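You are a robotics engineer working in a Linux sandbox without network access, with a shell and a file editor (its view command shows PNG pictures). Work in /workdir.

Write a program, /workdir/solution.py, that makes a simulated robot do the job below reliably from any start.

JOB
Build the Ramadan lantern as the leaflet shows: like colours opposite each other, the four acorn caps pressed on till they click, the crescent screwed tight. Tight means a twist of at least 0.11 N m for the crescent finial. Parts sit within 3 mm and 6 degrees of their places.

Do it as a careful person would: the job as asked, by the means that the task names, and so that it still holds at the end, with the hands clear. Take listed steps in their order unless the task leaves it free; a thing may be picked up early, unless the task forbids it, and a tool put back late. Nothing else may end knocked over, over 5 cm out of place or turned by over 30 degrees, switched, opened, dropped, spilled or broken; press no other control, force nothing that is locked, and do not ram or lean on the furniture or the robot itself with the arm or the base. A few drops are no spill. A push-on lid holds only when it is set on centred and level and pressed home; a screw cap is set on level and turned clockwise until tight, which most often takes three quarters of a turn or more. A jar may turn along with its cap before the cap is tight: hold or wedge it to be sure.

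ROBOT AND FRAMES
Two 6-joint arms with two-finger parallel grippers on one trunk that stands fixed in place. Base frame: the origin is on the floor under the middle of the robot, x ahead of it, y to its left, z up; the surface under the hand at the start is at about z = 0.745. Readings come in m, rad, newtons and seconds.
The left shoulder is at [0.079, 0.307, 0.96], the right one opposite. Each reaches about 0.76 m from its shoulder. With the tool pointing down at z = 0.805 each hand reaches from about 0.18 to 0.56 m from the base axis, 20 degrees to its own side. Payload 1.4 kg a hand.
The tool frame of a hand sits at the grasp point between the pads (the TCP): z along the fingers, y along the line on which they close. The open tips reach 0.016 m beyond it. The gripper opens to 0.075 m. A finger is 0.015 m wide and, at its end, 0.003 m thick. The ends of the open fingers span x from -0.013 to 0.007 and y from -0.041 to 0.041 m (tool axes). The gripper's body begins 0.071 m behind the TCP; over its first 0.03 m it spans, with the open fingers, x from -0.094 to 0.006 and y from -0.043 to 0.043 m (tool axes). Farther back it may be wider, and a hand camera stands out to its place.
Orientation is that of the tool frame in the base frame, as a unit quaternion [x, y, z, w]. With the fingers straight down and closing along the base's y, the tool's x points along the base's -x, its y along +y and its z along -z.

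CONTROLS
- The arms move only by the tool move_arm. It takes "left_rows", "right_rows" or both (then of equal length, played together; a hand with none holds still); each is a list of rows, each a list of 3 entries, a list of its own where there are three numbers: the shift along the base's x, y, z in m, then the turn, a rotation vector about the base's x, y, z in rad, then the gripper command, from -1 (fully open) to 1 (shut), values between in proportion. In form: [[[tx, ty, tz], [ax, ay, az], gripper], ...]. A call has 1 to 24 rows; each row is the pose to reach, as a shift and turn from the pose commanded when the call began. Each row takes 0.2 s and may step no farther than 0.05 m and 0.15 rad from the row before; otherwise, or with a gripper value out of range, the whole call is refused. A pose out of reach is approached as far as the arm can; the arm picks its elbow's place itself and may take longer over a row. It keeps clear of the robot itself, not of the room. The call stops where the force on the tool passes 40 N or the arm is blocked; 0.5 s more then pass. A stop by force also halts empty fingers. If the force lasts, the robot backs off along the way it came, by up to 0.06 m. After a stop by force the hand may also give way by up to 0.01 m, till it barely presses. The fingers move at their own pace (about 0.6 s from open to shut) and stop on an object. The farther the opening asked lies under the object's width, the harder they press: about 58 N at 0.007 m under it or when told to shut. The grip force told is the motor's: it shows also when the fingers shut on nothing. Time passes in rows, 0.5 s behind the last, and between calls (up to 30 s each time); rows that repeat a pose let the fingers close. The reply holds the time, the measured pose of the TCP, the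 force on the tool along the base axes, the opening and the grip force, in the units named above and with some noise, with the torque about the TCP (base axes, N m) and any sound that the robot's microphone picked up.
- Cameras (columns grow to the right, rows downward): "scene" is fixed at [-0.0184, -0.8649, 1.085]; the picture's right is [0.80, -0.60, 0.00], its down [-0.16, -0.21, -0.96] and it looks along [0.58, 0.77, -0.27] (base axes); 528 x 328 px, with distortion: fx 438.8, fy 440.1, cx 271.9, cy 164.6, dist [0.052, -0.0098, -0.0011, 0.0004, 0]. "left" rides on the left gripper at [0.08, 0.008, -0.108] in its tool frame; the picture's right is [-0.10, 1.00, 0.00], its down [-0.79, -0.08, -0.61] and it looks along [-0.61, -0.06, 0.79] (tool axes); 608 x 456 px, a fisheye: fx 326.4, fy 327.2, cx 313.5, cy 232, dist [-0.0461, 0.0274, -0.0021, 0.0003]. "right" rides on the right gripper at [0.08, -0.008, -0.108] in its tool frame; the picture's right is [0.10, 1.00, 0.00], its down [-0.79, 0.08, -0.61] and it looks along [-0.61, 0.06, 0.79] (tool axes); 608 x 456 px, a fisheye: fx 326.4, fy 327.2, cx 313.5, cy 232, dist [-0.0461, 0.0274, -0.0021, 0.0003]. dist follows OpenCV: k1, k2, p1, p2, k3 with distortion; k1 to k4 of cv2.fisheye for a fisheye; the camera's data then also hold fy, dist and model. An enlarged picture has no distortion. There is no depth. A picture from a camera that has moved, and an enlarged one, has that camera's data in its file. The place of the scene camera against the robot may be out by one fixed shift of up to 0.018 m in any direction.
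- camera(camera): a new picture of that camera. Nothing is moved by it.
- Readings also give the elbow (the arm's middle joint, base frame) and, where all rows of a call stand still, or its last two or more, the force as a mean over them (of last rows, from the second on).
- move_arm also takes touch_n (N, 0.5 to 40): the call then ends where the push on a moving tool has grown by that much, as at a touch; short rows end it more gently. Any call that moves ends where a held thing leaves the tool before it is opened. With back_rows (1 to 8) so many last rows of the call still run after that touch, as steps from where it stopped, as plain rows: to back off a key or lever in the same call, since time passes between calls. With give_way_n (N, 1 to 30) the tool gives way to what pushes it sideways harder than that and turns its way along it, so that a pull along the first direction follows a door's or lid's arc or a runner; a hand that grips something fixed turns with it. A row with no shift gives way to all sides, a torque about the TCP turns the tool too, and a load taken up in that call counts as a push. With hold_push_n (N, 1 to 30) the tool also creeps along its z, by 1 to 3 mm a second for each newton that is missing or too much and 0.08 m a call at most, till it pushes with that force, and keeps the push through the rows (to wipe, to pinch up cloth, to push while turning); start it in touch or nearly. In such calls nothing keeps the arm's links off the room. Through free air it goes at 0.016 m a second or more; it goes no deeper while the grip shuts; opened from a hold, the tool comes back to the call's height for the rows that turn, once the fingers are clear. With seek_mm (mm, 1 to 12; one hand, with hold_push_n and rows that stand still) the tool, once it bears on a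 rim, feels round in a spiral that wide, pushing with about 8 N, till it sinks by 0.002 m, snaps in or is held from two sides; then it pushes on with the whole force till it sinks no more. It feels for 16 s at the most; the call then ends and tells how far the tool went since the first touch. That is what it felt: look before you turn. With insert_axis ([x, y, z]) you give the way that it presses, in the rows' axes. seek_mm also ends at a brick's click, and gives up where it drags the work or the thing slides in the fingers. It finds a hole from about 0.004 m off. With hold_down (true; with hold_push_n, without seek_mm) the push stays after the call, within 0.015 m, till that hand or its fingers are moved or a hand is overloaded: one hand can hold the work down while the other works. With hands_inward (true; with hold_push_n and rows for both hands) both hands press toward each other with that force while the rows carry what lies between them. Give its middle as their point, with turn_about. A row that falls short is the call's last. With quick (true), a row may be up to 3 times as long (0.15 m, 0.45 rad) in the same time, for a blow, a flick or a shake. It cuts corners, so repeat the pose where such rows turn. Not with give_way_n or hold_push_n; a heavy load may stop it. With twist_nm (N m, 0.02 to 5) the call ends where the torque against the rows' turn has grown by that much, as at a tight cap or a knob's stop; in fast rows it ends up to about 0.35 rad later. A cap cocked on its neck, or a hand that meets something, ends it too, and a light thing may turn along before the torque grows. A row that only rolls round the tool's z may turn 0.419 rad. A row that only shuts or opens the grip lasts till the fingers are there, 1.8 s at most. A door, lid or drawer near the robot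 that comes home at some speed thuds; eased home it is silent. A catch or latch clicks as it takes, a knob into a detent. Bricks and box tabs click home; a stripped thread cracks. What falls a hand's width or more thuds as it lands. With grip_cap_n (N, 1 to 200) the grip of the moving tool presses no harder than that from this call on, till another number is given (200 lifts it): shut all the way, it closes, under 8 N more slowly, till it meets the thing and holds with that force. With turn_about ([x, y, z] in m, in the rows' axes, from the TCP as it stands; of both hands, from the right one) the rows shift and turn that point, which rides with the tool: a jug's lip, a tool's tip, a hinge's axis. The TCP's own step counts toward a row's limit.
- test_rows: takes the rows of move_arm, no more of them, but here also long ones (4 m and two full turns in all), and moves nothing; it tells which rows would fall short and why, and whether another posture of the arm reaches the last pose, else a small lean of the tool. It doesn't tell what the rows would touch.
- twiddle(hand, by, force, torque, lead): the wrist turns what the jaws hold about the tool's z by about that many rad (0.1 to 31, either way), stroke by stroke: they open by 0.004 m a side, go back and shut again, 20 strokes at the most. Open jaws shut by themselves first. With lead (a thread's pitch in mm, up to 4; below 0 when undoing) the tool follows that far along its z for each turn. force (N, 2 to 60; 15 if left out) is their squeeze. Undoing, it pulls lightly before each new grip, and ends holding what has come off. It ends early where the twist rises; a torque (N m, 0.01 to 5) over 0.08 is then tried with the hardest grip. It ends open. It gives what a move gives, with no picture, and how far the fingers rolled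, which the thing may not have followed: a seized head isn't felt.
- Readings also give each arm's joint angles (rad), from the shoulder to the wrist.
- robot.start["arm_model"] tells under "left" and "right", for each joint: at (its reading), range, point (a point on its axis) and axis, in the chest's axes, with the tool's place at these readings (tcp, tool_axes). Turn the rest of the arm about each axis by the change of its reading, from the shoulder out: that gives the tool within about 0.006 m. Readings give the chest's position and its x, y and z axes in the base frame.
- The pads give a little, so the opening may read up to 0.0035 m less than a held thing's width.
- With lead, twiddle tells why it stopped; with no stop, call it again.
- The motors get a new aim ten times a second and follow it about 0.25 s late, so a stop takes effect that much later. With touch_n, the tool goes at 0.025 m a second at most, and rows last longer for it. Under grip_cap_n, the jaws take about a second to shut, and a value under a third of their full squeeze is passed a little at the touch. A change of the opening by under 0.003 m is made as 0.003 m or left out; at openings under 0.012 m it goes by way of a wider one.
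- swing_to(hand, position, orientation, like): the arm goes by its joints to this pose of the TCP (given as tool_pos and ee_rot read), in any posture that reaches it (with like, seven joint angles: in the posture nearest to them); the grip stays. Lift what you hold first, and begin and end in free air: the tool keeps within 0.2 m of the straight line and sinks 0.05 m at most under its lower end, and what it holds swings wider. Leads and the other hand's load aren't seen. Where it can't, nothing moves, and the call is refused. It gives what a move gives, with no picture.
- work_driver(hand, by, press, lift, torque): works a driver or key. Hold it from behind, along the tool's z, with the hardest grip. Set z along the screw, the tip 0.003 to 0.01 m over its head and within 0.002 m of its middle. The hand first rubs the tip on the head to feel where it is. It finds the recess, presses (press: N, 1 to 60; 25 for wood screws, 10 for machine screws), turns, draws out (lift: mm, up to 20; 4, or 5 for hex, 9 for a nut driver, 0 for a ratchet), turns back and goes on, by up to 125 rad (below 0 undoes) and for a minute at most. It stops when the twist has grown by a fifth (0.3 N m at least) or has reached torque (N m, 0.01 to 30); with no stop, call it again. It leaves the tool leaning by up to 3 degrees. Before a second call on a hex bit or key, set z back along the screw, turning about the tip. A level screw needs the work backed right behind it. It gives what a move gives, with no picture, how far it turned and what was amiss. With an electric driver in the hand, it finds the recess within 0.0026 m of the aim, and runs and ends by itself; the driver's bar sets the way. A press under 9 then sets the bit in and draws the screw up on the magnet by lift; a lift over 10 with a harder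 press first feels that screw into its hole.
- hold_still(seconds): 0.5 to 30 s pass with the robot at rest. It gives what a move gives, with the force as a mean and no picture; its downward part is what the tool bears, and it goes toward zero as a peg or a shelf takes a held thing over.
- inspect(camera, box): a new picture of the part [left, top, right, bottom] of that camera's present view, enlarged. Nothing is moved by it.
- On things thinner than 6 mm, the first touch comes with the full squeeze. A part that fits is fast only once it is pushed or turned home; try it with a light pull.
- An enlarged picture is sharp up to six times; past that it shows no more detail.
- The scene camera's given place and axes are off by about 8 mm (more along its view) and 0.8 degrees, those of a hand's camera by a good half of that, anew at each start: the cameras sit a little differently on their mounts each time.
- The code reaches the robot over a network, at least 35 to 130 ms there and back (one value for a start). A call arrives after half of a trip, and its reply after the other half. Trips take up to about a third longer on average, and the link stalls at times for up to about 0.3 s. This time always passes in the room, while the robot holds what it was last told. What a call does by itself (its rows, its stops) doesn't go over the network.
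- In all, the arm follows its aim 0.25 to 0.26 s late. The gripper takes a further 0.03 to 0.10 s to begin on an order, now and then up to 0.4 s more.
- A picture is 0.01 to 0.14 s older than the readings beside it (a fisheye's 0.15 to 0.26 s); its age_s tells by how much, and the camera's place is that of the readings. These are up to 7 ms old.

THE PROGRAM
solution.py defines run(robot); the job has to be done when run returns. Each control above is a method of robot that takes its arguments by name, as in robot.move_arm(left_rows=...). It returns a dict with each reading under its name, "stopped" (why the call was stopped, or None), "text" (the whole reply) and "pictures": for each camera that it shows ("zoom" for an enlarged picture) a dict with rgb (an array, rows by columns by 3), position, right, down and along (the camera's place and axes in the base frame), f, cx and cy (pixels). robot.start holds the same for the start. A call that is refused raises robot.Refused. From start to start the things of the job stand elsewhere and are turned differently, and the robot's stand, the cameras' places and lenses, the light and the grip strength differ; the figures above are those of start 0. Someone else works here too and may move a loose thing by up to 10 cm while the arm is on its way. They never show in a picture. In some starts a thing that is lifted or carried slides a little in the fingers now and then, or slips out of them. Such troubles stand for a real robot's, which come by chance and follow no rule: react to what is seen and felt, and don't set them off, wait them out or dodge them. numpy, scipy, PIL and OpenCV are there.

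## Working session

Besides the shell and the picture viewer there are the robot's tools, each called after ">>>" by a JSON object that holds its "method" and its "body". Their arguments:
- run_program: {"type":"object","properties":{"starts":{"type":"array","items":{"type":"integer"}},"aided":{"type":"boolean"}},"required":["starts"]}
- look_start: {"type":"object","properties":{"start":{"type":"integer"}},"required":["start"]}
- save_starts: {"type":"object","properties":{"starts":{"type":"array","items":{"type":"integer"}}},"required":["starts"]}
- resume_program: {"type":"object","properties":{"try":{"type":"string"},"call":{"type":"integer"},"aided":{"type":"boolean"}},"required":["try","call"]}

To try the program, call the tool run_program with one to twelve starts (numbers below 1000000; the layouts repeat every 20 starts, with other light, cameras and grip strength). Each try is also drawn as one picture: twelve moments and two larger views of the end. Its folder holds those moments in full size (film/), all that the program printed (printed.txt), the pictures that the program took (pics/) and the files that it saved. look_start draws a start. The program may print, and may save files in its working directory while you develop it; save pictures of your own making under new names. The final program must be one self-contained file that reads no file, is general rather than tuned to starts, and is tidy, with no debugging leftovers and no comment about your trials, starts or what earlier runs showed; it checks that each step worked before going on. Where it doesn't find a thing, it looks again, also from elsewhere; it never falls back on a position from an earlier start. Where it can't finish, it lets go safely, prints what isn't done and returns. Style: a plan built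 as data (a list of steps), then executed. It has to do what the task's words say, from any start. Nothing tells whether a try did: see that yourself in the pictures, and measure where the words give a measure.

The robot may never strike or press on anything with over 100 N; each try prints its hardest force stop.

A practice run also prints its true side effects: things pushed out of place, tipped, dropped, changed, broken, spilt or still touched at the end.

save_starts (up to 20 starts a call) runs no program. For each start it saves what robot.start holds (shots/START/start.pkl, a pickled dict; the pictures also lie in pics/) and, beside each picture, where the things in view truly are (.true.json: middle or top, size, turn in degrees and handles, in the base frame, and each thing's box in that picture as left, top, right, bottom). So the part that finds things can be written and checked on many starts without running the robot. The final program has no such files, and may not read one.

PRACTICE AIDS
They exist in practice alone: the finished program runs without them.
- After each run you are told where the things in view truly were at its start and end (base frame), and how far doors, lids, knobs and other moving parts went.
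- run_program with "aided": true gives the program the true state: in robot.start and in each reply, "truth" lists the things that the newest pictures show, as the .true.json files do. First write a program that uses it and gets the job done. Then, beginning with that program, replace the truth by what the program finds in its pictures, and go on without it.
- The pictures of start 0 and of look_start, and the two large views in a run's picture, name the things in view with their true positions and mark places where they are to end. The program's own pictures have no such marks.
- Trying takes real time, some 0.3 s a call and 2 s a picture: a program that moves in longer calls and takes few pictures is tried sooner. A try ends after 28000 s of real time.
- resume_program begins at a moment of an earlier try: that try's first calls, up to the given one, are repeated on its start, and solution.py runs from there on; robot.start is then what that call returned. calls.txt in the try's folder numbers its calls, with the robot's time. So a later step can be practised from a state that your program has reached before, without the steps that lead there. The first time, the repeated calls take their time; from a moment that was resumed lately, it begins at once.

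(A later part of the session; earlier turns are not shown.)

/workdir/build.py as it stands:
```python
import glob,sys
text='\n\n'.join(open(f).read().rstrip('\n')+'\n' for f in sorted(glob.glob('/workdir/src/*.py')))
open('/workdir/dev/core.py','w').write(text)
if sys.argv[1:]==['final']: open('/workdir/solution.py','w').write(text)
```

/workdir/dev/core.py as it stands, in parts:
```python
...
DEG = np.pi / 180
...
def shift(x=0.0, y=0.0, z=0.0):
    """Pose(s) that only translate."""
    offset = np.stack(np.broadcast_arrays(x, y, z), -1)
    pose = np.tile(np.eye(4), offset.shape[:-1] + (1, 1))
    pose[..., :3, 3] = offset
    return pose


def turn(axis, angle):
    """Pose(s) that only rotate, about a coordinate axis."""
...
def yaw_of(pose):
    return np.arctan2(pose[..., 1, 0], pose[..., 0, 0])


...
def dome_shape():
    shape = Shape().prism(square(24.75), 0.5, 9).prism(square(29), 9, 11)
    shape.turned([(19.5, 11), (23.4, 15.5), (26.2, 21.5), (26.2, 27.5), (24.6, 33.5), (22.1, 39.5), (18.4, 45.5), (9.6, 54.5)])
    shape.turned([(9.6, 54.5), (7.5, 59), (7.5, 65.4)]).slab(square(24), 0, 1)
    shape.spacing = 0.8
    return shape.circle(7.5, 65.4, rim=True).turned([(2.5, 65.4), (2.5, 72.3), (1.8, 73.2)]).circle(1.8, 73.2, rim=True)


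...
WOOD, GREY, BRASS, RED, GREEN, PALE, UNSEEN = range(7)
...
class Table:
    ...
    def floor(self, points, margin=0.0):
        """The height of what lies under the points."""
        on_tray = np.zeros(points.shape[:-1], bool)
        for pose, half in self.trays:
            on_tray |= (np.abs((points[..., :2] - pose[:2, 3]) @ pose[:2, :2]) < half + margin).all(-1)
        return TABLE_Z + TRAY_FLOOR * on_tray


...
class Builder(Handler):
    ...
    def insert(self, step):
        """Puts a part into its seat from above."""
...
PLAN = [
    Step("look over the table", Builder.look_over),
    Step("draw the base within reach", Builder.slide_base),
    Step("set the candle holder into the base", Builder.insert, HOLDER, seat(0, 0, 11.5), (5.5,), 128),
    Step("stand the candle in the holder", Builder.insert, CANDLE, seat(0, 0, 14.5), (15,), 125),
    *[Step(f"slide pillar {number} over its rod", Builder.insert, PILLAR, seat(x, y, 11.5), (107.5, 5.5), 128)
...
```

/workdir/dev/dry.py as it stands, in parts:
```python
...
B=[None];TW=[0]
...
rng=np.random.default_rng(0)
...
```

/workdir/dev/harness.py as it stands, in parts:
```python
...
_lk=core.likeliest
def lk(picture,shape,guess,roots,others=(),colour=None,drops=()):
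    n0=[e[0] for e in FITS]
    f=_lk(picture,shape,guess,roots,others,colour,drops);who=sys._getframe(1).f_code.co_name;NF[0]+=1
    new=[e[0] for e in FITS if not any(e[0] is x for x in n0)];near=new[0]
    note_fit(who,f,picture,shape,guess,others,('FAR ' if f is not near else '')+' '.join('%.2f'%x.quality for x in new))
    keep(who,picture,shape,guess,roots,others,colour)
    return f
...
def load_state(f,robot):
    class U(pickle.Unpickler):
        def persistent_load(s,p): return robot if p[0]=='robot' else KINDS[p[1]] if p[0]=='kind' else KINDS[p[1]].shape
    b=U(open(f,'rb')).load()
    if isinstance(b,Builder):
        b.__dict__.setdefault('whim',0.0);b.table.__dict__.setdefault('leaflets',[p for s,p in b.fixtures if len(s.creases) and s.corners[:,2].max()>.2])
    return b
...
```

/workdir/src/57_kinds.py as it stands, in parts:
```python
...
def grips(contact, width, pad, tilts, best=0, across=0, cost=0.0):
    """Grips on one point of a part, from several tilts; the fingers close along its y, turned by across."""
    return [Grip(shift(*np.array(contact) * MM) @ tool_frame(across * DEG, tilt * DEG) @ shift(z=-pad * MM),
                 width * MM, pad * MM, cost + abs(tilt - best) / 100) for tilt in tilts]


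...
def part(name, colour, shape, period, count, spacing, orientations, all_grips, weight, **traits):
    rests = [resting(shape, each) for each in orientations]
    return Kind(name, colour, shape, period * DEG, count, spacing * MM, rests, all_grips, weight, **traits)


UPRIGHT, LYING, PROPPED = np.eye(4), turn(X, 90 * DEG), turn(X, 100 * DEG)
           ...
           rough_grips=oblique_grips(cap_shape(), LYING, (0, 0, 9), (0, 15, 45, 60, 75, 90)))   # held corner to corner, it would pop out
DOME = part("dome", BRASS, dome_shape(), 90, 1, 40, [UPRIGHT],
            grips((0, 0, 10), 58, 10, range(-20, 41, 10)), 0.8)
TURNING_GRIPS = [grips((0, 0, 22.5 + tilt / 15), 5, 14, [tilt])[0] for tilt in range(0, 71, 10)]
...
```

View /tmp/m.png

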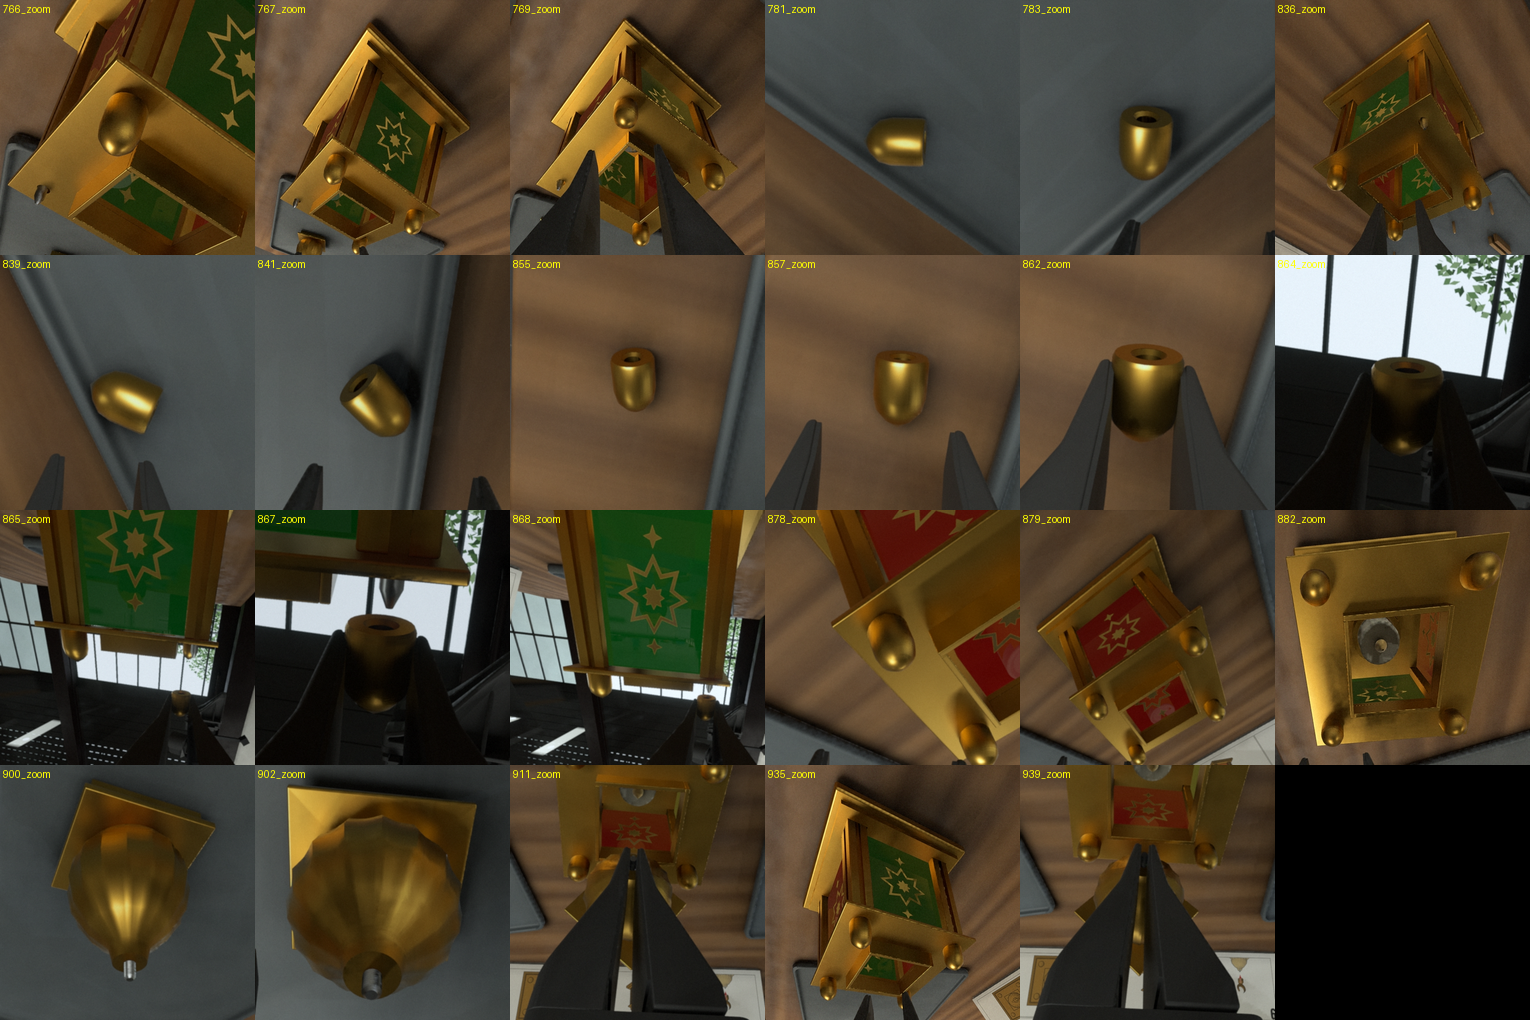

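```bash
cd /workdir && sed -n 1,70p src/70_bench.py; sed -n '/def take_stock/,/def sight_turn/p' src/70_bench.py; sed -n '/def examine/,/def locate_lantern/p' src/70_bench.py; sed -n '/    def find/,$p' src/55_survey.py; sed -n '/^class Hold/,$p' src/60_room.py
```

```text
# ---------------------------------------------------------------------------- the workplace

SURVEY_VIEWS = ((0.27, 0.34, 0, 0, 0), (0.40, 0.35, 0, 10, 0), (0.46, 0.33, 70, 0, -15),
                (0.45, 0.16, 20, 15, 0), (0.36, 0.02, 45, 12, 0), (0.30, 0.16, -35, 5, 0))
SURVEY_HEIGHT = 1.0
PARKING = (0.23, 0.34, 0, 0, 0)
NARROW_GAP = 16 * MM
OPEN_HAND = gripper_shape(FULL_GAP)
KEEP_OUT = Shape().slab(ring(330, 12), 0, 135)
GOOD_FIT, SURE_FIT = 0.45, 0.58
ARM_DRIFT = spread(1.0, 0.5, 0.2, 0.4) ** 2


@dataclass(eq=False)
class Thing:
    kind: Kind
    pose: np.ndarray

    @property
    def middle(self):
        return self.kind.middle(self.pose)


def high_pose(arm, x, out, inward, tilt, lean):
    """A pose high over the table, mirrored for the arm: out is toward its own side, inward the heading away from it."""
    return shift(x, -arm.side * out, SURVEY_HEIGHT) @ tool_frame(arm.side * inward * DEG, tilt * DEG, arm.side * lean * DEG)


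def levelled(pose, height):
    return shift(*pose[:2, 3], height) @ turn(Z, yaw_of(pose))


def turned_like(base, model):
    """Of the poses of the base that are a quarter turn apart, the one that is turned most like the model."""
    return max(BASE.alike(base), key=lambda pose: pose[:2, 0] @ model[:2, 0])


def likeliest(picture, shape, guess, roots, others=(), colour=None, drops=(), felt=None):
    """Fits a shape that is most likely near the guess (the first spread), but may be farther off (a second one).

    It may also have sunk by one of the drops. The fewer edges show, the clearer a less likely fit has to win.
    A thing that is felt in the fingers, with that width, cannot have left the pads. Nor need it show its colour
    at the guess, since it may be seen against the light.
    """
    near = fit_shape(picture, shape, guess, roots[0], others, None if felt else colour, 1)
    rivals = [fit_shape(picture, shape, guess, root, others, colour) for root in roots[1:]]
    rivals += [fit_shape(picture, shape, shift(z=-drop) @ guess, roots[-1], others, colour) for drop in drops]
    if felt:
        rivals = [fit for fit in rivals if pinched_width(shape, inverse(picture.tool) @ fit.pose) > felt - 1 * MM]
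    handicaps = [0] + [0.04 + 7 / (min(fit.count, near.count) + 10) for fit in rivals]
    return max(zip([near] + rivals, handicaps), key=lambda pair: pair[0].quality - pair[1])[0]


def fit_resting(picture, kind, guess, others, tries):
    """Fits a thing that rests on the table about there; one that does not rest in its usual way counts for less."""
    upright = guess[2, 2] > 0.99
    root = spread_about(shift(*kind.middle(guess)), guess, (6, 6, 0.7 if upright else 1.5), (0.4, 0.4, 12) if upright else (7, 7, 12))
    fit = fit_shape(picture, kind.shape, guess, root, others, kind.colour, tries)
    fit.quality -= 0.07 * kind.rests_oddly(guess)
    return fit


def about(point, rotation):
    """The move(s) that rotate about a point."""
    return shift(*point) @ rotation @ shift(*-point)


def surroundings(shape, pose, margin):
    """Points that span a placed shape with a margin around it."""
    corners = shape.corners[::1 + len(shape.corners) // 400]
    def take_stock(self, survey):
        """Finds the parts that are not in the lantern yet."""
        survey.explain(self.assembly().shape, self.lantern)
        self.loose = [self.perched] if self.perched else []
        known = self.built + self.loose
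        for kind in LARGEST_FIRST:
            for _, pose in survey.find(kind, kind.count - sum(thing.kind is kind for thing in known)):
                survey.explain(kind.shape, pose)
                self.loose.append(Thing(kind, pose))

    def look_round(self):
        """Finds all things anew, from other places than before; with a part in one hand, only the lantern."""
        arms = sorted((arm for arm in self.arms if not arm.held), key=lambda arm: arm is not self.active)
        survey = Survey([picture for arm in arms for picture in self.overview(arm, 1.0) + self.tray_views(arm)], self.table)
        self.locate_lantern(arms[-1], [self.lantern] + self.spot_lantern(survey))
        if len(arms) == 2:
            self.take_stock(survey)

    def sight_turn(self, arm):
    def examine(self, arm, kind, pose, others, anew=False):
        """Goes where the thing shows well, nearby or (anew) far from here, and fits it there; the pose need only be rough."""
        middle, size = kind.middle(pose), np.ptp(kind.shape.corners, axis=0).max()
        if self.active not in (None, arm):
            self.park(self.active)
        postures = self.viewpoints(arm, middle, (0.18 + 0.4 * size, 0.21 + 0.6 * size), (-15, 35), 12)
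        shown = np.array([len(Picture(arm.lens, arm.model, joints, 0.0, arm.gap).edges(kind.shape, pose, others)[0])
                          for joints in postures])
        merits = shown / (shown.max(initial=0) + 1) + (0.3 if anew else -0.1) * np.abs(postures - arm.joints).max(1)
        self.go_to_best(self.go, arm, postures, merits)
        picture = arm.look(surroundings(kind.shape, pose, 14 * MM))
        if kind.name != BASE.name and self.on_lantern(middle):
            roots = spread_about(shift(*middle), pose, (2, 2, 2), (2, 2, 4)), spread_about(shift(*middle), pose, (4, 4, 5), (8, 8, 15))
            guesses = pose @ turn(Z, np.arange(0, anew * kind.period + 0.01, 30 * DEG))
            return max((likeliest(picture, kind.shape, guess, roots, others, kind.colour) for guess in guesses), key=Fit.merit)
        guesses = kind.ways_to_rest([*middle[:2], self.table.floor(middle)], yaw_of(pose))
        return max((fit_resting(picture, kind, guess, others, 1 + 6 // len(guesses)) for guess in guesses), key=Fit.merit)

    def locate(self, thing):
        """Looks at a loose thing closely, and once more if the first look leaves a doubt. If it is not there, it is struck off."""
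        there = self.nearest_arm(thing.middle), thing.kind, thing.pose, self.bodies(without=[thing])
        fit = self.examine(*there)
        if fit.quality < SURE_FIT:
            fit = max(fit, self.examine(*there, anew=True), key=Fit.merit)
        if fit.quality < GOOD_FIT:
            self.loose.remove(thing)
            raise Lost(f"the {thing.kind.name} is not where it was")
        thing.pose = fit.pose
        return fit

    def locate_lantern(self, arm, guesses):
    def find(self, kind, count, least=0.22):
        """The likeliest places of a kind of thing, best first, as (score, pose)."""
        found = []
        for rest in kind.rests if count > 0 else ():
            heights, inside, outside = stencil(kind.shape, rest)
            reach = np.linalg.norm(inside[:, :2], axis=1).max()
            cell = 2 * MM if reach < 0.05 else 3 * MM if reach < 0.1 else 6 * MM
            votes = [self.votes(height, cell, [kind.colour], [WOOD, GREY]) for height in heights]
            pad = int(np.linalg.norm(outside[:, :2], axis=1).max() / cell + reach / cell) + 2
            filled = np.pad([(yes - no) / (yes + no + 0.7) for yes, no in votes], ((0, 0), (pad, pad), (pad, pad)))
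            hollow = np.linalg.norm(inside[:, :2], axis=1).min()
            near = ndimage.maximum_filter(filled[np.bincount(inside[:, 2].astype(int)).argmax()], 2 * int(hollow / cell) + 1)
            cells = np.argwhere(near[pad:-pad, pad:-pad] > 0.1)
            cells = cells[self.table.holds(AREA_LOW + cells * cell)] + pad
            if not len(cells):
                continue
            period = kind.period if rest[2, 2] > 0.99 else 2 * np.pi
            yaws = np.arange(0, period, min(1.5 * cell / reach, 0.2)) if period else [0.0]
            flat, centres = filled.ravel(), np.ravel_multi_index((0, *cells.T), filled.shape)
            points = np.vstack([inside, outside])
            signs = np.r_[np.full(len(inside), 1 / len(inside)), np.full(len(outside), -0.4 / len(outside))]
            scores = np.zeros((len(yaws), len(cells)))
            for row, yaw in enumerate(yaws):
                steps = np.rint(points[:, :2] @ turn(Z, yaw)[:2, :2].T / cell).astype(int)
                offsets = (points[:, 2].astype(int) * filled.shape[1] + steps[:, 0]) * filled.shape[2] + steps[:, 1]
                scores[row] = flat[centres[:, None] + offsets] @ signs
            best = scores.max(0)
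            for index in np.argsort(-best)[:400]:
                place = AREA_LOW + (cells[index] - pad + 0.5) * cell
                pose = shift(*place, self.table.floor(place)) @ turn(Z, yaws[scores[:, index].argmax()]) @ rest
                found.append((best[index] - 0.15 * kind.rests_oddly(rest), pose))
        chosen = []
        for score, pose in sorted(found, key=lambda entry: -entry[0]):
            if score > least and len(chosen) < count and all(
                    np.linalg.norm(kind.middle(pose) - kind.middle(other)) > kind.spacing for _, other in chosen):
                chosen.append((score, pose))
        return chosen


def fit_rectangle(outline):
    """The pose on the table and the half sizes of the rectangle on which most of these points lie."""
    def misses(values):
        return (np.abs((outline - values[:2]) @ turn(Z, values[4])[:2, :2]) - values[2:4]).max(1)

    centre, size, angle = cv2.minAreaRect(outline.astype(np.float32))
    values = least_squares(misses, np.r_[centre, np.array(size) / 2, angle * DEG], loss="cauchy", f_scale=2 * MM).x
    return shift(*values[:2], TABLE_Z) @ turn(Z, values[4]), values[2:4]


def stencil(shape, rest):
    """Some levels through a resting shape, with points (x, y, level's number) on its surface and points beside it."""
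    random = np.random.default_rng(0)
    skin = apply(rest, random.permutation(shape.skin))
    heights = np.unique((np.percentile(skin[:, 2], [7, 25, 45, 65, 88]) / (3 * MM)).round().clip(0.5)) * 3 * MM
    gaps = np.abs(skin[:, 2:] - heights)
    inside = np.c_[skin[:, :2], gaps.argmin(1)][gaps.min(1) < 3 * MM][:120]
    margin = 3 * MM + 0.01 * np.ptp(skin, axis=0).max()
    beside = random.uniform(skin[:, :2].min(0) - 4 * margin, skin[:, :2].max(0) + 4 * margin, (8000, 2))
    levels = random.integers(len(heights), size=len(beside))
    local = apply(inverse(rest), np.c_[beside, heights[levels]])
    distance = shape.distance(local)
    over = shape.hides(local, apply(inverse(rest), np.array([0, 0, -10.0])))
    return heights, inside, np.c_[beside, levels][(distance > margin) & (distance < 3 * margin) & ~over][:80]
class Hold:
    """One way to have a part in the hand at a place."""
    cost: float
    arm: Arm
    grip: Grip
    pose: np.ndarray

    @property
    def tool(self):
        return self.pose @ self.grip.pose


def lifts(height):
    """Moves that raise a pose by up to that height."""
    return shift(z=np.linspace(0, height, int(height / 0.022) + 2))


def best_hold(arm, grip, poses, moves, obstacles, slack=0.0, bias=0.0):
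    """The easiest hold on a part in any of these poses that allows all the moves; None if there is none."""
    tools = moves[:, None] @ poses @ grip.pose
    postures = solve_joints(inverse(arm.model.stand) @ tools) - arm.model.errors[0]
    rooms = joint_room(postures).min(0) + 15 * slack
    costs = bias + 0.05 / rooms.clip(0.01) + 0.2 * postures[0, :, 4] ** 2 + 3 * np.abs(tools[0, :, 2, 1])
    best = None
    for index in sorted(np.flatnonzero((rooms > 0.06) & (tools[0, :, 2, 2] < 0.3)), key=costs.__getitem__):
        if best and costs[index] + 0.3 > best.cost:
            break
        fingers = palm = FAR
        for tool, joints in zip(tools[:, index], postures[:, index]):
            fingers = min(fingers, obstacles.headroom(grip.fingers, tool) * 3 + 2 * MM + slack)
            palm = min(palm, obstacles.headroom(PALM, tool))
            if fingers > 0.7 * MM and palm > 4 * MM:
                fingers = min(fingers, obstacles.clearance(grip.fingers, tool) + slack)
                palm = min(palm, obstacles.clearance(PALM, tool) + slack, obstacles.arm_clearance(arm, joints) + slack)
            if fingers < 0.7 * MM or palm < 4 * MM:
                break
        else:
            cost = costs[index] + 1.5 * MM / fingers + 7 * MM / palm
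            if not best or cost < best.cost:
                best = Hold(cost, arm, grip, poses[index])
    return best


def best_pair(takes, gives):
    """The cheapest two holds with the same arm and grip, as (cost, take, give)."""
    pairs = [(take.cost + give.cost + take.grip.cost, take, give) for take in takes for give in gives
             if take.arm is give.arm and take.grip is give.grip]
    return min(pairs, key=lambda pair: pair[0], default=NO_PAIR)
```

```bash
cd /workdir && cat dev/dry.py dev/harness.py; cat runs/042_start126/solution.py | head -60; ls runs/031_start25 runs/031_start* -d; ls runs/031_start25 | head -40; cat dev/exp_rough.py
```

```text
"""dry.py RUN... : runs the plan from state01 on an ideal robot with ideal sight (planning logic only)"""
import sys; sys.path.insert(0,'/workdir/dev')
import harness
from harness import *
import core,os
os.makedirs('/tmp/dry',exist_ok=True);os.chdir('/tmp/dry')
B=[None];TW=[0]
def play(s,commands,**o):
    before=s.joints;b=B[0];s.command=commands[-1];s.joints=s.goal.copy();s.heard+=' snap' if s.push[2]<-9 else '';NOW[0]+=.2*len(commands)+.6
    if s.push[2]<-.5 and s.push[2]>-3: s.joints=s.model.joints(shift(z=-.0015)@s.aim)
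    if sys._getframe(4).f_code.co_name=='start_thread' and not s.push[2] and s.aim[2,3]>s.model.tool(before)[2,3]+.003: s.joints=before
    s.width=s.gap if s.gap>0 else s.held_width
    if o.get('twist_nm'):
        TW[0]+=len(commands)*.035
        if TW[0]>8: s.joints=s.goal=before;return 'twist'
Arm.play=play
Arm.take_command=lambda s:None
def look(s,points=None): return Picture(s.lens,s.model,s.joints,s.command-s.joints,s.width)
Arm.look=look
rng=np.random.default_rng(0)
def fit(picture,shape,guess,root,others=(),colour=None,tries=3):
    who=sys._getframe(1).f_code.co_name;q=.8
    if who=='fit_resting': guess=sys._getframe(3).f_locals['pose'];k=sys._getframe(3).f_locals['kind'];guess=guess if B[0].on_lantern(k.middle(guess)) or guess[2,2]>.99 and k in STANDS else shift(z=B[0].table.floor(k.middle(guess))-apply(guess,k.shape.corners)[:,2].min())@guess
    return Fit(guess,q,spread(.3,.3,.2,.2)**2,100)
core.fit_shape=fit;core.likeliest=harness._lk;Bench.examine=harness._ex
_shut=Handler.shut
def shut(s,arm,grip,kind): arm.held_width=grip.width;_shut(s,arm,grip,kind)
Handler.shut=shut
V=len(sys.argv)==2
def lg(*a):
    if V and str(a[0]).startswith(' >'): print(*a)
harness.log=lg
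for run in sys.argv[1:]:
    b=load_state(f'/workdir/runs/{run}/state01.pkl',None);B[0]=b;[a.__dict__.update(held=None,grip=None,way_out=None) for a in b.arms];out=[];t00=time.time();NOW[0]=0
    for i,step in list(enumerate(PLAN))[1:]:
        t0=time.time()
        b.misses=Counter()
        try: step.action(b,step)
        except Trouble as e:
            out.append(f'{i}:{e}');pass
            for a in b.arms: a.held=a.way_out=None
            if step.seat is not None and step.action.__name__!='press':
                b.built.append(Thing(step.kind,step.seat))
                for t in b.loose:
                    if t.kind is step.kind: b.loose.remove(t);break
        if V: print(i,step.text,'%.1fs'%(time.time()-t0),'%.0f'%NOW[0])
    print(run,b.lantern[:2,3],'cpu %.0f sim %.0f'%(time.time()-t00,NOW[0]),out,flush=True)
"""dev harness: logs, overlays, state pickles for resume"""
import sys; sys.path.insert(0,'/workdir/dev')
from dv import *
import core, os, traceback
LOG=None;NOW=[0.0];CALLS=[]
def log(*a):
    global LOG
    if LOG is None: LOG=open('log.txt','a')
    print('%6.1f'%NOW[0],*a,file=LOG,flush=True)
class Rec:
    def __init__(s,r): s._r=r;s.start=r.start;s.Refused=r.Refused;NOW[0]=r.start.get('t',0)
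    def __getattr__(s,n):
        f=getattr(s._r,n)
        def g(**k):
            try: r=f(**k)
            except s.Refused as e: log('REFUSED',n,e);raise
            NOW[0]=r.get('t',NOW[0]);NC[0]+=1
            std=('stopped','text','t','pictures','arm_model','truth','chest position','chest axes')
            ex={a:b for a,b in r.items() if a not in std and not a.startswith(('left_','right_')) and 'joints allow' not in a}
            if n not in('camera','inspect') and (r.get('stopped') or ex): log('  !',n,r.get('stopped'),ex)
            return r
        return g
def mmdeg(d): return np.round(np.r_[d[:3]*1e3,np.degrees(d[3:])],1).tolist()
NF=[0];FITS=[]
_fit=core.fit_shape
def name_of(shape):
    for k in (BASE,)+LARGEST_FIRST:
        if k.shape is shape or (len(k.shape.creases)==len(shape.creases) and len(k.shape.blocks)==len(shape.blocks)): return k.name.split()[-1]
    return 'lantern'
def note_fit(who,f,picture,shape,guess,others,extra=''):
    d=difference(f.pose,guess)
    if who in('check_hold','watch_hold'): T=inverse(picture.tool);d=difference(T@f.pose,T@guess)
    log('   fit%03d'%NF[0],who,name_of(shape),'q%.2f n%d s%.1f'%(f.quality,f.count,f.surprise),mmdeg(d),extra)
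    os.makedirs('fits',exist_ok=True)
    cv2.imwrite('fits/%03d.jpg'%NF[0],label(draw(picture,[(shape,f.pose)],others=others),'%d %s %s %.2f'%(NF[0],who,name_of(shape),f.quality))[...,::-1])
def fit_logged(picture,shape,guess,root,others=(),colour=None,tries=3):
    f=_fit(picture,shape,guess,root,others,colour,tries);FITS.append((f,picture,shape,guess,others));del FITS[:-40]
    return f
core.fit_shape=fit_logged
_lk=core.likeliest
def lk(picture,shape,guess,roots,others=(),colour=None,drops=()):
    n0=[e[0] for e in FITS]
    f=_lk(picture,shape,guess,roots,others,colour,drops);who=sys._getframe(1).f_code.co_name;NF[0]+=1
    new=[e[0] for e in FITS if not any(e[0] is x for x in n0)];near=new[0]
    note_fit(who,f,picture,shape,guess,others,('FAR ' if f is not near else '')+' '.join('%.2f'%x.quality for x in new))
    keep(who,picture,shape,guess,roots,others,colour)
    return f
core.likeliest=lk
def keep(who,p,*rest):
    os.makedirs('fits',exist_ok=True)
    P(open('fits/%03d.pkl'%NF[0],'wb')).dump((who,NC[0],{k:v for k,v in p.shot.items() if k!='rgb'},p.tool,p.camera,p.wood,p.gripper)+rest)
def load_fit(run,n):
    who,nc,shot,tool,camera,wood,gripper,*rest=load_state(f'/workdir/runs/{run}/fits/{n:03d}.pkl',None)
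    p=Picture.__new__(Picture);p.shot,p.tool,p.camera,p.wood,p.gripper=shot,tool,camera,wood,gripper
    for f in glob.glob(f'/workdir/runs/{run}/pics/*.json'):
        j=json.load(open(f))
        if np.allclose(j.get('position',[9]*3),shot['position'],atol=2e-4) and abs(j['cx']-shot['cx'])<.2 and abs(j['f']-shot['f'])<.2: p.rgb=cv2.imread(f[:-5]+'.png')[...,::-1].copy();break
    return (who,p,*rest)
_ex=Bench.examine
def ex(s,arm,kind,pose,others,anew=False):
    del FITS[:]
    try: return _ex(s,arm,kind,pose,others,anew)
    finally:
        if FITS: f,p,sh,g,o=max(FITS,key=lambda e:e[0].merit());NF[0]+=1;note_fit('examine',f,p,sh,pose,o);keep('examine',p,kind,pose,o)
Bench.examine=ex
NC=[0]
_play=Arm.play
def play(s,commands,**o):
    r=_play(s,commands,**o);R=s.reply
    CALLS.append((NOW[0],s.name,s.command,s.joints,s.lag,R[s.name+'_ft_force'],R[s.name+'_moment'],s.width))
    who=[sys._getframe(i).f_code.co_name for i in (1,2,3,4,5)]
    if 'travel' not in who:
        w=[x for x in who if x not in('shake_through','glide','follow')][0]
        sw=strain_for(s.joints,UP,s.weight_at);wt=s.weight-(sw@(s.joints-s.goal+s.lag-USUAL_LAG))/(sw@sw)
        log('     %-11s n%-2d off'%(w,len(commands)),mmdeg(difference(s.tool,s.aim)),'z %.1f'%(s.tool[2,3]*1e3-745),'F',R[s.name+'_ft_force'],'w %.1f'%(s.width*1e3),('M %s'%R[s.name+'_moment'] if w in('twist','stroke','relax') else ''),'W %.2f'%wt if s.weight and w=='settle' else '')
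    return r
Arm.play=play
def wrap(cls,name,fmt):
    f=getattr(cls,name)
    def g(s,*a,**k):
        log(' >',name,fmt(s,*a,**k));return f(s,*a,**k)
    setattr(cls,name,g)
def tl(T): return 'tilt %.0f head %.0f'%(np.degrees(np.arctan2(-T[2,0],-T[2,2])),np.degrees(np.arctan2(-T[0,1],T[1,1])))
wrap(Handler,'put_down',lambda s,arm,p:f'{p[0][:3,3]}')
wrap(Builder,'drag',lambda s,t,p:f'{t.arm.name} {t.pose[:2,3]} {np.degrees(yaw_of(t.pose)):.0f} -> {(drawn(t.pose,p[None])[0][0,0]@t.pose)[:2,3]} {np.round(np.degrees(yaw_of(drawn(t.pose,p[None])[0][:,0]@t.pose)))}')
_ts=Bench.take_stock;NS=[0]
def ts(s,survey):
    NS[0]+=1;P(open('survey%d.pkl'%NS[0],'wb')).dump(([(p.shot,p.joints,p.strain,p.wood,p.tool,p.camera) for p in survey.pictures],s.lantern,s.built))
    _ts(s,survey);log(' stock',s.lantern[:2,3],[(t.kind.name.split()[-1],*np.round(t.middle[:2]*1e3).astype(int).tolist())+(('lying',) if t.pose[2,2]<.9 and t.kind not in (CAP,CRESCENT) else ()) for t in s.loose])
Bench.take_stock=ts
KINDS={k.name:k for k in (BASE,LEAFLET)+LARGEST_FIRST}
class P(pickle.Pickler):
    def persistent_id(s,o):
        if isinstance(o,Rec): return ('robot',)
        if isinstance(o,Kind): return ('kind',o.name)
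        if isinstance(o,Shape):
            for n,k in KINDS.items():
                if k.shape is o: return ('shape',n)
def load_state(f,robot):
    class U(pickle.Unpickler):
        def persistent_load(s,p): return robot if p[0]=='robot' else KINDS[p[1]] if p[0]=='kind' else KINDS[p[1]].shape
    b=U(open(f,'rb')).load()
    if isinstance(b,Builder):
        b.__dict__.setdefault('whim',0.0);b.table.__dict__.setdefault('leaflets',[p for s,p in b.fixtures if len(s.creases) and s.corners[:,2].max()>.2])
    return b
core.print=lambda *a:(log('SAID',*a),print(*a))
_carry=Handler.carry
def carry(s,arm,*a):
    r=_carry(s,arm,*a);log(' > carry',tl(arm.aim),'room %.2f'%joint_room(arm.goal));return r
Handler.carry=carry
wrap(Handler,'grasp',lambda s,th,d,take:f'{th.kind.name} {take.arm.name} at {th.middle} {tl(take.tool)} cost {take.cost:.2f}')
wrap(Handler,'clasp',lambda s,h,k,_:f'{k.name} {h.arm.name} {tl(h.tool)} cost {h.cost:.2f} yaw {np.degrees(yaw_of(inverse(s.lantern)@h.pose)):.0f} z {h.pose[2,3]*1e3-745:.1f}')
_sp=Builder.stands_on_pin
def sp(s,step):
    r=_sp(s,step)
    if r is not None: log(' > on pin',mmdeg(difference(r,step.seat)))
    return r
Builder.stands_on_pin=sp
def dev_run(robot,resume=None,until=99,strict=True,hook=None):
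    robot=Rec(robot);first=0
    if isinstance(resume,list):
        t=robot.start['t'];c=[(abs(float(l.split()[0])-t),f,int(l.split()[2])) for f in [f'/workdir/runs/{r}/log.txt' for r in resume] for l in open(f) if l.split()[1:2]==['STEP']]
        _,f,n=min(c);resume=f.split('/')[-2]+'/state%02d.pkl'%n;print('resuming',resume)
    if resume:
        b=load_state('/workdir/runs/'+resume,robot);first=int(resume[-6:-4])
        for a in b.arms: a.note(robot.start)
    else: b=Builder(robot)
    if hook: hook(b)
    try:
        for i,step in list(enumerate(PLAN))[first:until]:
            P(open('state%02d.pkl'%i,'wb')).dump(b);log('STEP',i,step.text);t0=time.process_time()
            if strict: step.action(b,step)
            else: b.carry_out(step)
        i+=1;P(open('state%02d.pkl'%i,'wb')).dump(b);log('STEP',i,'end');print('done')
        if i==len(PLAN): b.stand_back()
    except Trouble as e:
        log('TROUBLE',e);print('step',i,step.text,':',e)
    finally: pickle.dump(CALLS,open('calls.pkl','wb'))
    return b
def load_pics(run,n=1):
    L,lantern,built=load_state(f'/workdir/runs/{run}/survey{n}.pkl',None);out=[]
    for shot,joints,strain,wood,tool,camera in L:
        p=Picture.__new__(Picture);p.shot,p.joints,p.strain,p.wood,p.tool,p.camera=shot,joints,strain,wood,tool,camera;p.rgb=np.asarray(shot['rgb']);p.gripper=gripper_shape(NARROW_GAP,camera=False);out.append(p)
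    return out,lantern,built
def run(robot):
    print([line for line in robot.start["text"].splitlines() if "left" not in line and "chest" not in line])

    def shots(tag):
        robot.inspect(camera="right", box=[220, 130, 400, 310])
        r = robot.camera(camera="right")
        for t in r.get("truth", []):
            if "cap" in str(t.get("name", "")) and t["centre"][0] < 0.33 and t["centre"][1] < 0.03:
                print(tag, str(t)[:230])
    shots("held")
    r = robot.move_arm(right_rows=[[[0, 0, 0], [0, 0, 0], 0.25]])
    print(r["right_grip_width"], r["right_tool_pos"], r.get("heard"))
    shots("open")
runs/031_start23
runs/031_start25
runs/031_start25
runs/031_start30
runs/031_start31
runs/031_start33
runs/031_start34
runs/031_start35
runs/031_start36
runs/031_start37
runs/031_start38
runs/031_start39
runs/031_start40
calls.pkl
calls.txt
film.png
fits
log.txt
printed.txt
solution.py
state00.pkl
state01.pkl
state02.pkl
state03.pkl
state04.pkl
state05.pkl
state06.pkl
state07.pkl
state08.pkl
state09.pkl
state10.pkl
state11.pkl
state12.pkl
state13.pkl
state14.pkl
state15.pkl
state16.pkl
state17.pkl
state18.pkl
state19.pkl
survey1.pkl
survey2.pkl
survey3.pkl
from harness import *
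def run(robot):
    robot=Rec(robot);b=Builder(robot);b.get_bearings();P(open('state01.pkl','wb')).dump(b)
    def move(thing,want):
        try:
            fit=b.locate(thing);kind=thing.kind
            if want is None: takes=b.takes(thing)
            else:
                G=[g for i,g in enumerate(kind.rough_grips) if (i//8)%12 in (want,(12-want)%12)]
                takes=b.holds(G,kind.alike(thing.pose),lifts(PICK_HEIGHT))
            if not takes: print(kind.name,want,'no take');return thing
            take=min(takes,key=lambda h:h.cost+h.grip.cost+(.3*b.random.random() if want is not None else 0))
            b.pick(thing,fit,take);w=take.arm.width
            thing=b.set_aside(take.arm);was=thing.pose.copy();b.locate(thing)
            d=thing.middle-kind.middle(was);ax=np.degrees(np.arccos(np.clip(was[:3,2]@thing.pose[:3,2],-1,1)))
            print(kind.name[-8:],want,'rough' if take.grip.rough else 'true',tl(take.tool),'w %.1f/%.1f'%(w*1e3,take.grip.width*1e3),'moved %.0f mm %.0f deg'%(np.linalg.norm(d[:2])*1e3,ax))
            return thing
        except Trouble as e:
            print(thing.kind.name,want,'TROUBLE',e);log('TROUBLE',e);b.free_hands()
            if b.holder: return b.set_aside(b.holder)
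            b.look_round()
            return min([t for t in b.loose if t.kind is thing.kind],key=lambda t:np.linalg.norm(t.middle-thing.middle))
    cap=max([t for t in b.loose if t.kind is CAP],key=lambda t:t.middle[0])
    for want in (None,0,1,2,3,4,5): cap=move(cap,want)
    c=[t for t in b.loose if t.kind is CRESCENT][0]
    for want in (4,5,0,3,2): c=move(c,want)
    b.stand_back()
```

```bash
cd /workdir && export OMP_NUM_THREADS=1 OPENBLAS_NUM_THREADS=1 && cp -r src dev/src_043 && python3 - <<'E'
import sys; sys.path.insert(0,'dev')
def sub(f,a,b):
    s=open(f).read(); assert s.count(a)==1,(f,a,s.count(a)); open(f,'w').write(s.replace(a,b))
sub('src/57_kinds.py','''DOME = part("dome", BRASS, dome_shape(), 90, 1, 40, [UPRIGHT],
            grips((0, 0, 10), 58, 10, range(-20, 41, 10)), 0.8)''','''DOME = part("dome", BRASS, dome_shape(), 90, 1, 40, [UPRIGHT, PROPPED],
            grips((0, 0, 10), 58, 10, range(-20, 41, 10)) + grips((0, 0, 10), 58, 10, range(50, 76, 5), best=60, cost=0.6)
            + grips((0, 0, 10), 58, 6, (-100, -80, -60, 90, 110, 130), best=20, cost=1), 0.8)''')
sub('dev/harness.py','def lk(picture,shape,guess,roots,others=(),colour=None,drops=()):','def lk(picture,shape,guess,roots,others=(),colour=None,drops=(),felt=None):')
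sub('dev/harness.py','f=_lk(picture,shape,guess,roots,others,colour,drops)','f=_lk(picture,shape,guess,roots,others,colour,drops,felt)')
E
python3 build.py && sed '/^for run in sys.argv/,$d' dev/dry.py > dev/dry_dome.py && cat >> dev/dry_dome.py <<'E'
OUT=[]
harness.log=lambda *a: OUT.append(' '.join(map(str,a[1:]))) if str(a[0]).startswith(' >') else None
for run in sys.argv[1:]:
  for k in range(4):
    b=load_state(f'/workdir/runs/{run}/state17.pkl',None);B[0]=b;[a.__dict__.update(held=None,grip=None,way_out=None) for a in b.arms];t0=time.time();NOW[0]=0
    b.misses=Counter();step=PLAN[17];d=[t for t in b.loose if t.kind is DOME][0]
    m=d.middle;yaw=(k*90+rng.uniform(0,90))*DEG
    d.pose=shift(*m[:2],b.table.floor(m))@turn(Z,yaw)@DOME.rests[1];del OUT[:]
    try: step.action(b,step);r='ok'
    except Trouble as e: r=str(e)
    import re
    print(run,np.round(b.lantern[:2,3],2),'%.0f'%np.degrees(yaw_of(b.lantern)),np.round(m[:2],2),'yaw %.0f'%np.degrees(yaw),r,'cpu %.0f'%(time.time()-t0),[re.sub(r'dome | at \[.*\]','',o) for o in OUT if 'put_down' not in o],flush=True)
E
nproc; for r in 25 31 34 36; do python3 dev/dry_dome.py 031_start$r > /tmp/dd$r.txt 2>&1 & done; wait; cat /tmp/dd{25,31,34,36}.txt
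```

```text
1
031_start25 [ 0.37 -0.02] 26 [ 0.52 -0.4 ] yaw 57 ok cpu 3 ['grasp right tilt 10 head -33 cost 0.60', 'tilt 10 head -90 room 0.52', 'grasp right tilt -40 head -90 cost 0.70', 'tilt 60 head 26 room 0.64']
031_start25 [ 0.37 -0.02] 26 [ 0.52 -0.4 ] yaw 114 ok cpu 3 ['grasp right tilt 10 head 24 cost 0.61', 'tilt 10 head -90 room 0.52', 'grasp right tilt -40 head -90 cost 0.70', 'tilt 60 head 26 room 0.64']
031_start25 [ 0.37 -0.02] 26 [ 0.52 -0.4 ] yaw 184 ok cpu 2 ['grasp right tilt -40 head 94 cost 0.74', 'tilt 60 head 26 room 0.64']
031_start25 [ 0.37 -0.02] 26 [ 0.52 -0.4 ] yaw 271 ok cpu 3 ['grasp right tilt 40 head 1 cost 0.55', 'tilt 40 head 90 room 0.21', 'grasp right tilt -40 head -90 cost 0.69', 'tilt 60 head 26 room 0.64']
031_start31 [0.37 0.08] -43 [ 0.6  -0.26] yaw 57 ok cpu 4 ['grasp right tilt 30 head -33 cost 1.55', 'tilt 30 head 60 room 0.78', 'grasp left tilt -40 head 60 cost 1.91', 'tilt 60 head -43 room 0.47']
031_start31 [0.37 0.08] -43 [ 0.6  -0.26] yaw 114 ok cpu 4 ['grasp right tilt 30 head 24 cost 1.51', 'tilt 30 head 60 room 0.78', 'grasp left tilt -40 head 60 cost 1.91', 'tilt 60 head -43 room 0.47']
031_start31 [0.37 0.08] -43 [ 0.6  -0.26] yaw 184 the dome cannot be got at cpu 1 []
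031_start31 [0.37 0.08] -43 [ 0.6  -0.26] yaw 271 ok cpu 3 ['grasp right tilt 40 head 1 cost 0.69', 'tilt 40 head 90 room 0.67', 'grasp right tilt -35 head -90 cost 1.02', 'tilt 65 head 47 room 0.81']
031_start34 [0.37 0.04] 1 [ 0.46 -0.25] yaw 57 ok cpu 4 ['grasp right tilt -10 head -33 cost 0.59', 'tilt -10 head -60 room 0.71', 'grasp right tilt -35 head -60 cost 0.60', 'tilt 65 head 91 room 0.68']
031_start34 [0.37 0.04] 1 [ 0.46 -0.25] yaw 114 ok cpu 3 ['grasp right tilt -10 head 24 cost 0.61', 'tilt -10 head -60 room 0.71', 'grasp right tilt -35 head -60 cost 0.60', 'tilt 65 head 91 room 0.68']
031_start34 [0.37 0.04] 1 [ 0.46 -0.25] yaw 184 ok cpu 2 ['grasp right tilt -35 head 94 cost 0.65', 'tilt 65 head 91 room 0.69']
031_start34 [0.37 0.04] 1 [ 0.46 -0.25] yaw 271 ok cpu 3 ['grasp right tilt 40 head 1 cost 0.53', 'tilt 40 head 90 room 0.82', 'grasp right tilt -35 head -90 cost 0.66', 'tilt 65 head 91 room 0.68']
031_start36 [0.37 0.03] -19 [ 0.38 -0.34] yaw 57 ok cpu 2 ['grasp right tilt -35 head -33 cost 1.02', 'tilt 65 head 71 room 0.74']
031_start36 [0.37 0.03] -19 [ 0.38 -0.34] yaw 114 ok cpu 2 ['grasp right tilt -35 head 24 cost 0.84', 'tilt 65 head 71 room 0.74']
031_start36 [0.37 0.03] -19 [ 0.38 -0.34] yaw 184 ok cpu 2 ['grasp right tilt -35 head 94 cost 0.72', 'tilt 65 head 71 room 0.74']
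031_start36 [0.37 0.03] -19 [ 0.38 -0.34] yaw 271 ok cpu 5 ['grasp right tilt 20 head 1 cost 0.53', 'tilt 20 head -30 room 0.75', 'grasp right tilt -35 head 150 cost 0.78', 'tilt 65 head 71 room 0.74']
```

```bash
cd /workdir && sed -n 1,175p src/40_arm.py; grep -n "np.ptp" src/*.py | cut -c1-170; for s in 147 151 157 159; do cat runs/043_start$s/printed.txt | cut -c1-170; done
```

```text
# ---------------------------------------------------------------------------- arms

FRICTION_BAND = np.array([6, 17, -12, 10, 11, 9]) * 1e-3
USUAL_LAG = np.array([0, 0.3, 3, -2, 0, 0]) * 1e-3
ROWS_PER_CALL = 24
UP, NO_PUSH = np.array([0.0, 0.0, 1.0]), np.zeros(3)


class Arm:
    """One arm with its camera. It is commanded by joint angles and steered by true poses of the tool."""

    def __init__(self, robot, name):
        self.robot, self.name = robot, name
        self.side = 1 if name == "right" else -1
        self.shoulder = shift(SHOULDER_X, -self.side * SHOULDER_Y, SHOULDER_Z)
        self.note(robot.start)
        self.lens = robot.start["pictures"][name]
        self.model = ArmModel(self.shoulder, inverse(self.nominal(self.joints)) @ camera_pose(self.lens))
        self.goal = self.command = self.joints
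        self.command_known = False
        self.gap = FULL_GAP
        self.lag = USUAL_LAG
        self.push = NO_PUSH
        self.weight, self.weight_at = 0.0, np.zeros(3)
        self.wood = USUAL_WOOD
        self.heard = ""
        self.held = None         # the part in the hand, with its pose in the tool's frame
        self.grip = None         # how it was taken
        self.origin = None       # the pose that it was taken from
        self.way_out = None      # while the hand is down among things: the height at which it is free again

    def nominal(self, joints):
        """The tool pose as the robot itself reckons it."""
        return self.shoulder @ joint_frames(joints)[-1]

    def note(self, reply):
        """Keeps a reply's readings; the tool's position makes the rounded joint angles finer."""
        q = reply[f"{self.name}_joint angles"]
        joints = np.array([self.side * q[0], q[1], q[3], q[4], self.side * (q[5] - np.pi / 2), self.side * q[6]])
        places = self.nominal(joints + np.vstack([np.zeros(6), 1e-5 * np.eye(6)]))[:, :3, 3]
        slopes = (places[1:] - places[0]).T / 1e-5
        miss = reply[f"{self.name}_tool_pos"] - places[0]
        self.joints = joints + slopes.T @ np.linalg.solve(slopes @ slopes.T + 0.1 * np.eye(3), miss)
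        self.width = reply[f"{self.name}_grip_width"]
        self.reply = reply

    @property
    def tool(self):
        return self.model.tool(self.joints, self.command - self.joints)

    @property
    def aim(self):
        """The pose at which the tool is meant to be."""
        return self.model.tool(self.goal)

    @property
    def shape(self):
        """The hand with what it holds."""
        if self.held:
            return gripper_shape(self.width).add(self.held.kind.shape, self.held.pose)
        return gripper_shape(max(self.gap, self.width))

    def take_command(self):
        """Makes the robot's commanded pose a known one, at the arm's present posture. Needs free air."""
        pose = self.nominal(self.joints)
        try:
            reply = self.robot.swing_to(hand=self.name, position=pose[:3, 3].tolist(),
                                        orientation=Rotation.from_matrix(pose[:3, :3]).as_quat().tolist())
        except self.robot.Refused:
            return
        self.goal = self.command = self.joints
        self.command_known = not reply["stopped"]
        self.note(reply)

    def play(self, commands, **options):
        """Sends joint commands, one a row. Returns why the robot stopped, or None."""
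        grip = float(np.clip(1 - 2 * self.gap / FULL_GAP, -1, 1))
        for first in range(0, len(commands), ROWS_PER_CALL):
            batch = np.array(commands[first:first + ROWS_PER_CALL])
            changes = difference(self.nominal(batch), self.nominal(self.command))
            rows = [[change[:3].tolist(), change[3:].tolist(), grip] for change in changes]
            try:
                self.note(self.robot.move_arm(**{f"{self.name}_rows": rows}, **options))
            except self.robot.Refused as refusal:
                self.goal = self.joints
                return f"the move was refused ({refusal})"
            self.heard += str(self.reply.get("heard", ""))
            short = "out of reach" in self.reply["text"]
            stop = self.reply["stopped"] or ("it fell short" if short and np.abs(batch[-1] - self.joints).max() > 0.04 else None)
            self.command_known &= not (stop or short)
            self.command = batch[-1]
            if stop:
                self.goal = self.command = self.joints
                return stop
        return None

    def follow(self, postures, push=NO_PUSH, swing=0.0):
        """Goes through the postures, a row each, bearing the load and pushing with a force."""
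        lead = strain_for(postures, self.weight * UP, self.weight_at) + strain_for(postures, push, np.zeros(3))
        self.goal = postures[-1]
        stop = self.play(postures + lead + swing - self.lag)
        if stop:
            raise Trouble(f"the {self.name} arm was stopped: {stop}")

    def travel(self, postures, speed=1.0):
        """A brisk move through free air, in rows as long as is allowed, easing in and out."""
        corners = np.vstack([self.goal, postures])
        fine = np.vstack([corners[:1]] + [np.linspace(a, b, 13)[1:] for a, b in zip(corners, corners[1:])])
        poses = self.nominal(fine)
        steps = difference(poses[1:], poses[:-1])
        effort = np.maximum(np.linalg.norm(steps[:, :3], axis=1) / 0.044, np.linalg.norm(steps[:, 3:], axis=1) / 0.13)
        done = np.r_[0, np.cumsum(effort / speed + 1e-9)]
        shares = np.r_[0.5, np.ones(max(0, int(np.ceil(done[-1] - 1.2)))), 0.5, 0.2]
        marks = np.cumsum(shares) / shares.sum() * done[-1]
        self.follow(np.stack([np.interp(marks, done, fine[:, j]) for j in range(6)], 1))

    def shake_through(self, poses, rest=0, push=None):
        """Follows the poses, a row each, and stays on the last for some rows more. The push changes gradually.

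        The commands swing to and fro across the joints' friction, so that no joint sticks short of its goal.
        """
        postures = self.model.joints(np.concatenate([poses, np.repeat(poses[-1:], rest + 1, 0)]))
        if joint_room(postures).min() < -0.01:
            raise Trouble(f"a pose is out of the {self.name} arm's reach")
        swing = np.r_[np.full(len(poses), 1.25), np.linspace(1.3, 0.6, rest), 0]
        swing = np.outer(swing * (-1) ** np.arange(len(swing))[::-1], FRICTION_BAND)
        swing += 0.5 * np.abs(FRICTION_BAND) * np.tanh(np.diff(postures, axis=0, prepend=[self.goal]) / 0.003)
        before, self.push = self.push, self.push if push is None else push
        ramp = (np.arange(1, len(swing) + 1) / max(1, np.linalg.norm(self.push - before) / 1.5)).clip(max=1)
        self.follow(postures, before + np.outer(ramp, self.push - before), swing)

    def glide(self, goal, step=5 * MM, rest=7, push=NO_PUSH):
        """An exact move on a straight line."""
        change = difference(goal, self.aim)
        count = max(np.linalg.norm(change[:3]) / step, np.linalg.norm(change[3:]) / min(0.08, 8 * step),
                    np.linalg.norm(push - self.push) / 1.5 - rest)
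        self.shake_through(between(self.aim, goal, int(count) + 1), rest, push)

    def settle(self, goal, within=1.0 * MM, step=8 * MM):
        """Brings the tool to a pose in free air, and learns how far the joints rest from their commands."""
        for _ in range(3):
            self.glide(goal, step, rest=8)
            off, late = difference(self.tool, goal)[:3], self.joints - self.goal
            if off[2] > 11 * MM:
                self.lag = USUAL_LAG
                raise Lost(f"something is under the {self.name} hand")
            self.lag = (self.lag + 0.15 * late + 0.6 * (late - late.clip(-0.006, 0.006))).clip(-0.018, 0.018)
            if np.linalg.norm(off * [1, 1, 0.5]) < within:
                return

    def twist(self, poses, torque):
        """Turns through the poses, a row each. Returns whether the torque against the turn has grown by that much."""
        postures = self.model.joints(poses)
        lead = strain_for(postures, self.push, np.zeros(3))
        lead += 0.7 * np.abs(FRICTION_BAND) * np.tanh(np.diff(postures, axis=0, prepend=postures[:1]) / 0.001)
        self.goal = postures[-1]
        stop = self.play(postures + lead - self.lag, twist_nm=torque)
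        if stop and "twist" not in stop and "torque" not in stop:
            raise Trouble(f"the {self.name} arm was stopped: {stop}")
        return bool(stop)

    def relax(self):
        """Takes all push off the tool, where it stands."""
        self.goal, self.push = self.joints, NO_PUSH
        self.play(np.linspace(self.command, self.joints, int(np.abs(self.joints - self.command).max() / 0.03) + 2)[1:])

    def set_gap(self, gap, rows=1):
        self.gap = float(np.clip(gap, 0, FULL_GAP))
        self.play([self.command] * rows)

    def look(self, points=None):
        """A picture; given world points, an enlarged one of the part of the view that holds them."""
        if points is None:
            shot = self.robot.camera(camera=self.name)["pictures"][self.name]
        else:
src/20_shapes.py:299:    return np.ptp(across) if len(across) else 0.0
src/55_survey.py:163:    margin = 3 * MM + 0.01 * np.ptp(skin, axis=0).max()
src/57_kinds.py:46:            found.append(Grip(pose, np.ptp(across), pad, 0.6 + setback / 10, rough=True))
src/57_kinds.py:72:        return np.ptp(self.shape.corners, axis=0).min() < 4 * MM
src/70_bench.py:314:        middle, size = kind.middle(pose), np.ptp(kind.shape.corners, axis=0).max()
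src/80_hands.py:55:        radius = np.ptp(thing.kind.shape.corners, axis=0).max() / 2
While trying to screw the crescent onto the dome: the right arm was stopped: stopped in row 7 (right hand): the held thing left the tool; the commanded pose is now the me
The lantern is built.
While trying to look over the table: the left arm's views of the base do not agree
While trying to lay the top plate over the rods: the right arm was stopped: stopped in row 9 (right hand): the held thing left the tool; the commanded pose is now the mea
The lantern is built.
While trying to stand the candle in the holder: the candle cannot be set down as it is held
While trying to stand the candle in the holder: the candle cannot be set down as it is held
While trying to stand the candle in the holder: the candle cannot be set down as it is held
While trying to slide a red pane into the grooves: the red pane does not go in
While trying to lay the top plate over the rods: the right arm was stopped: stopped in row 5 (right hand): the held thing left the tool; the commanded pose is now the mea
The lantern is built.
While trying to lay the top plate over the rods: the right arm was stopped: stopped in row 7 (right hand): the held thing left the tool; the commanded pose is now the mea
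The lantern is built.
```

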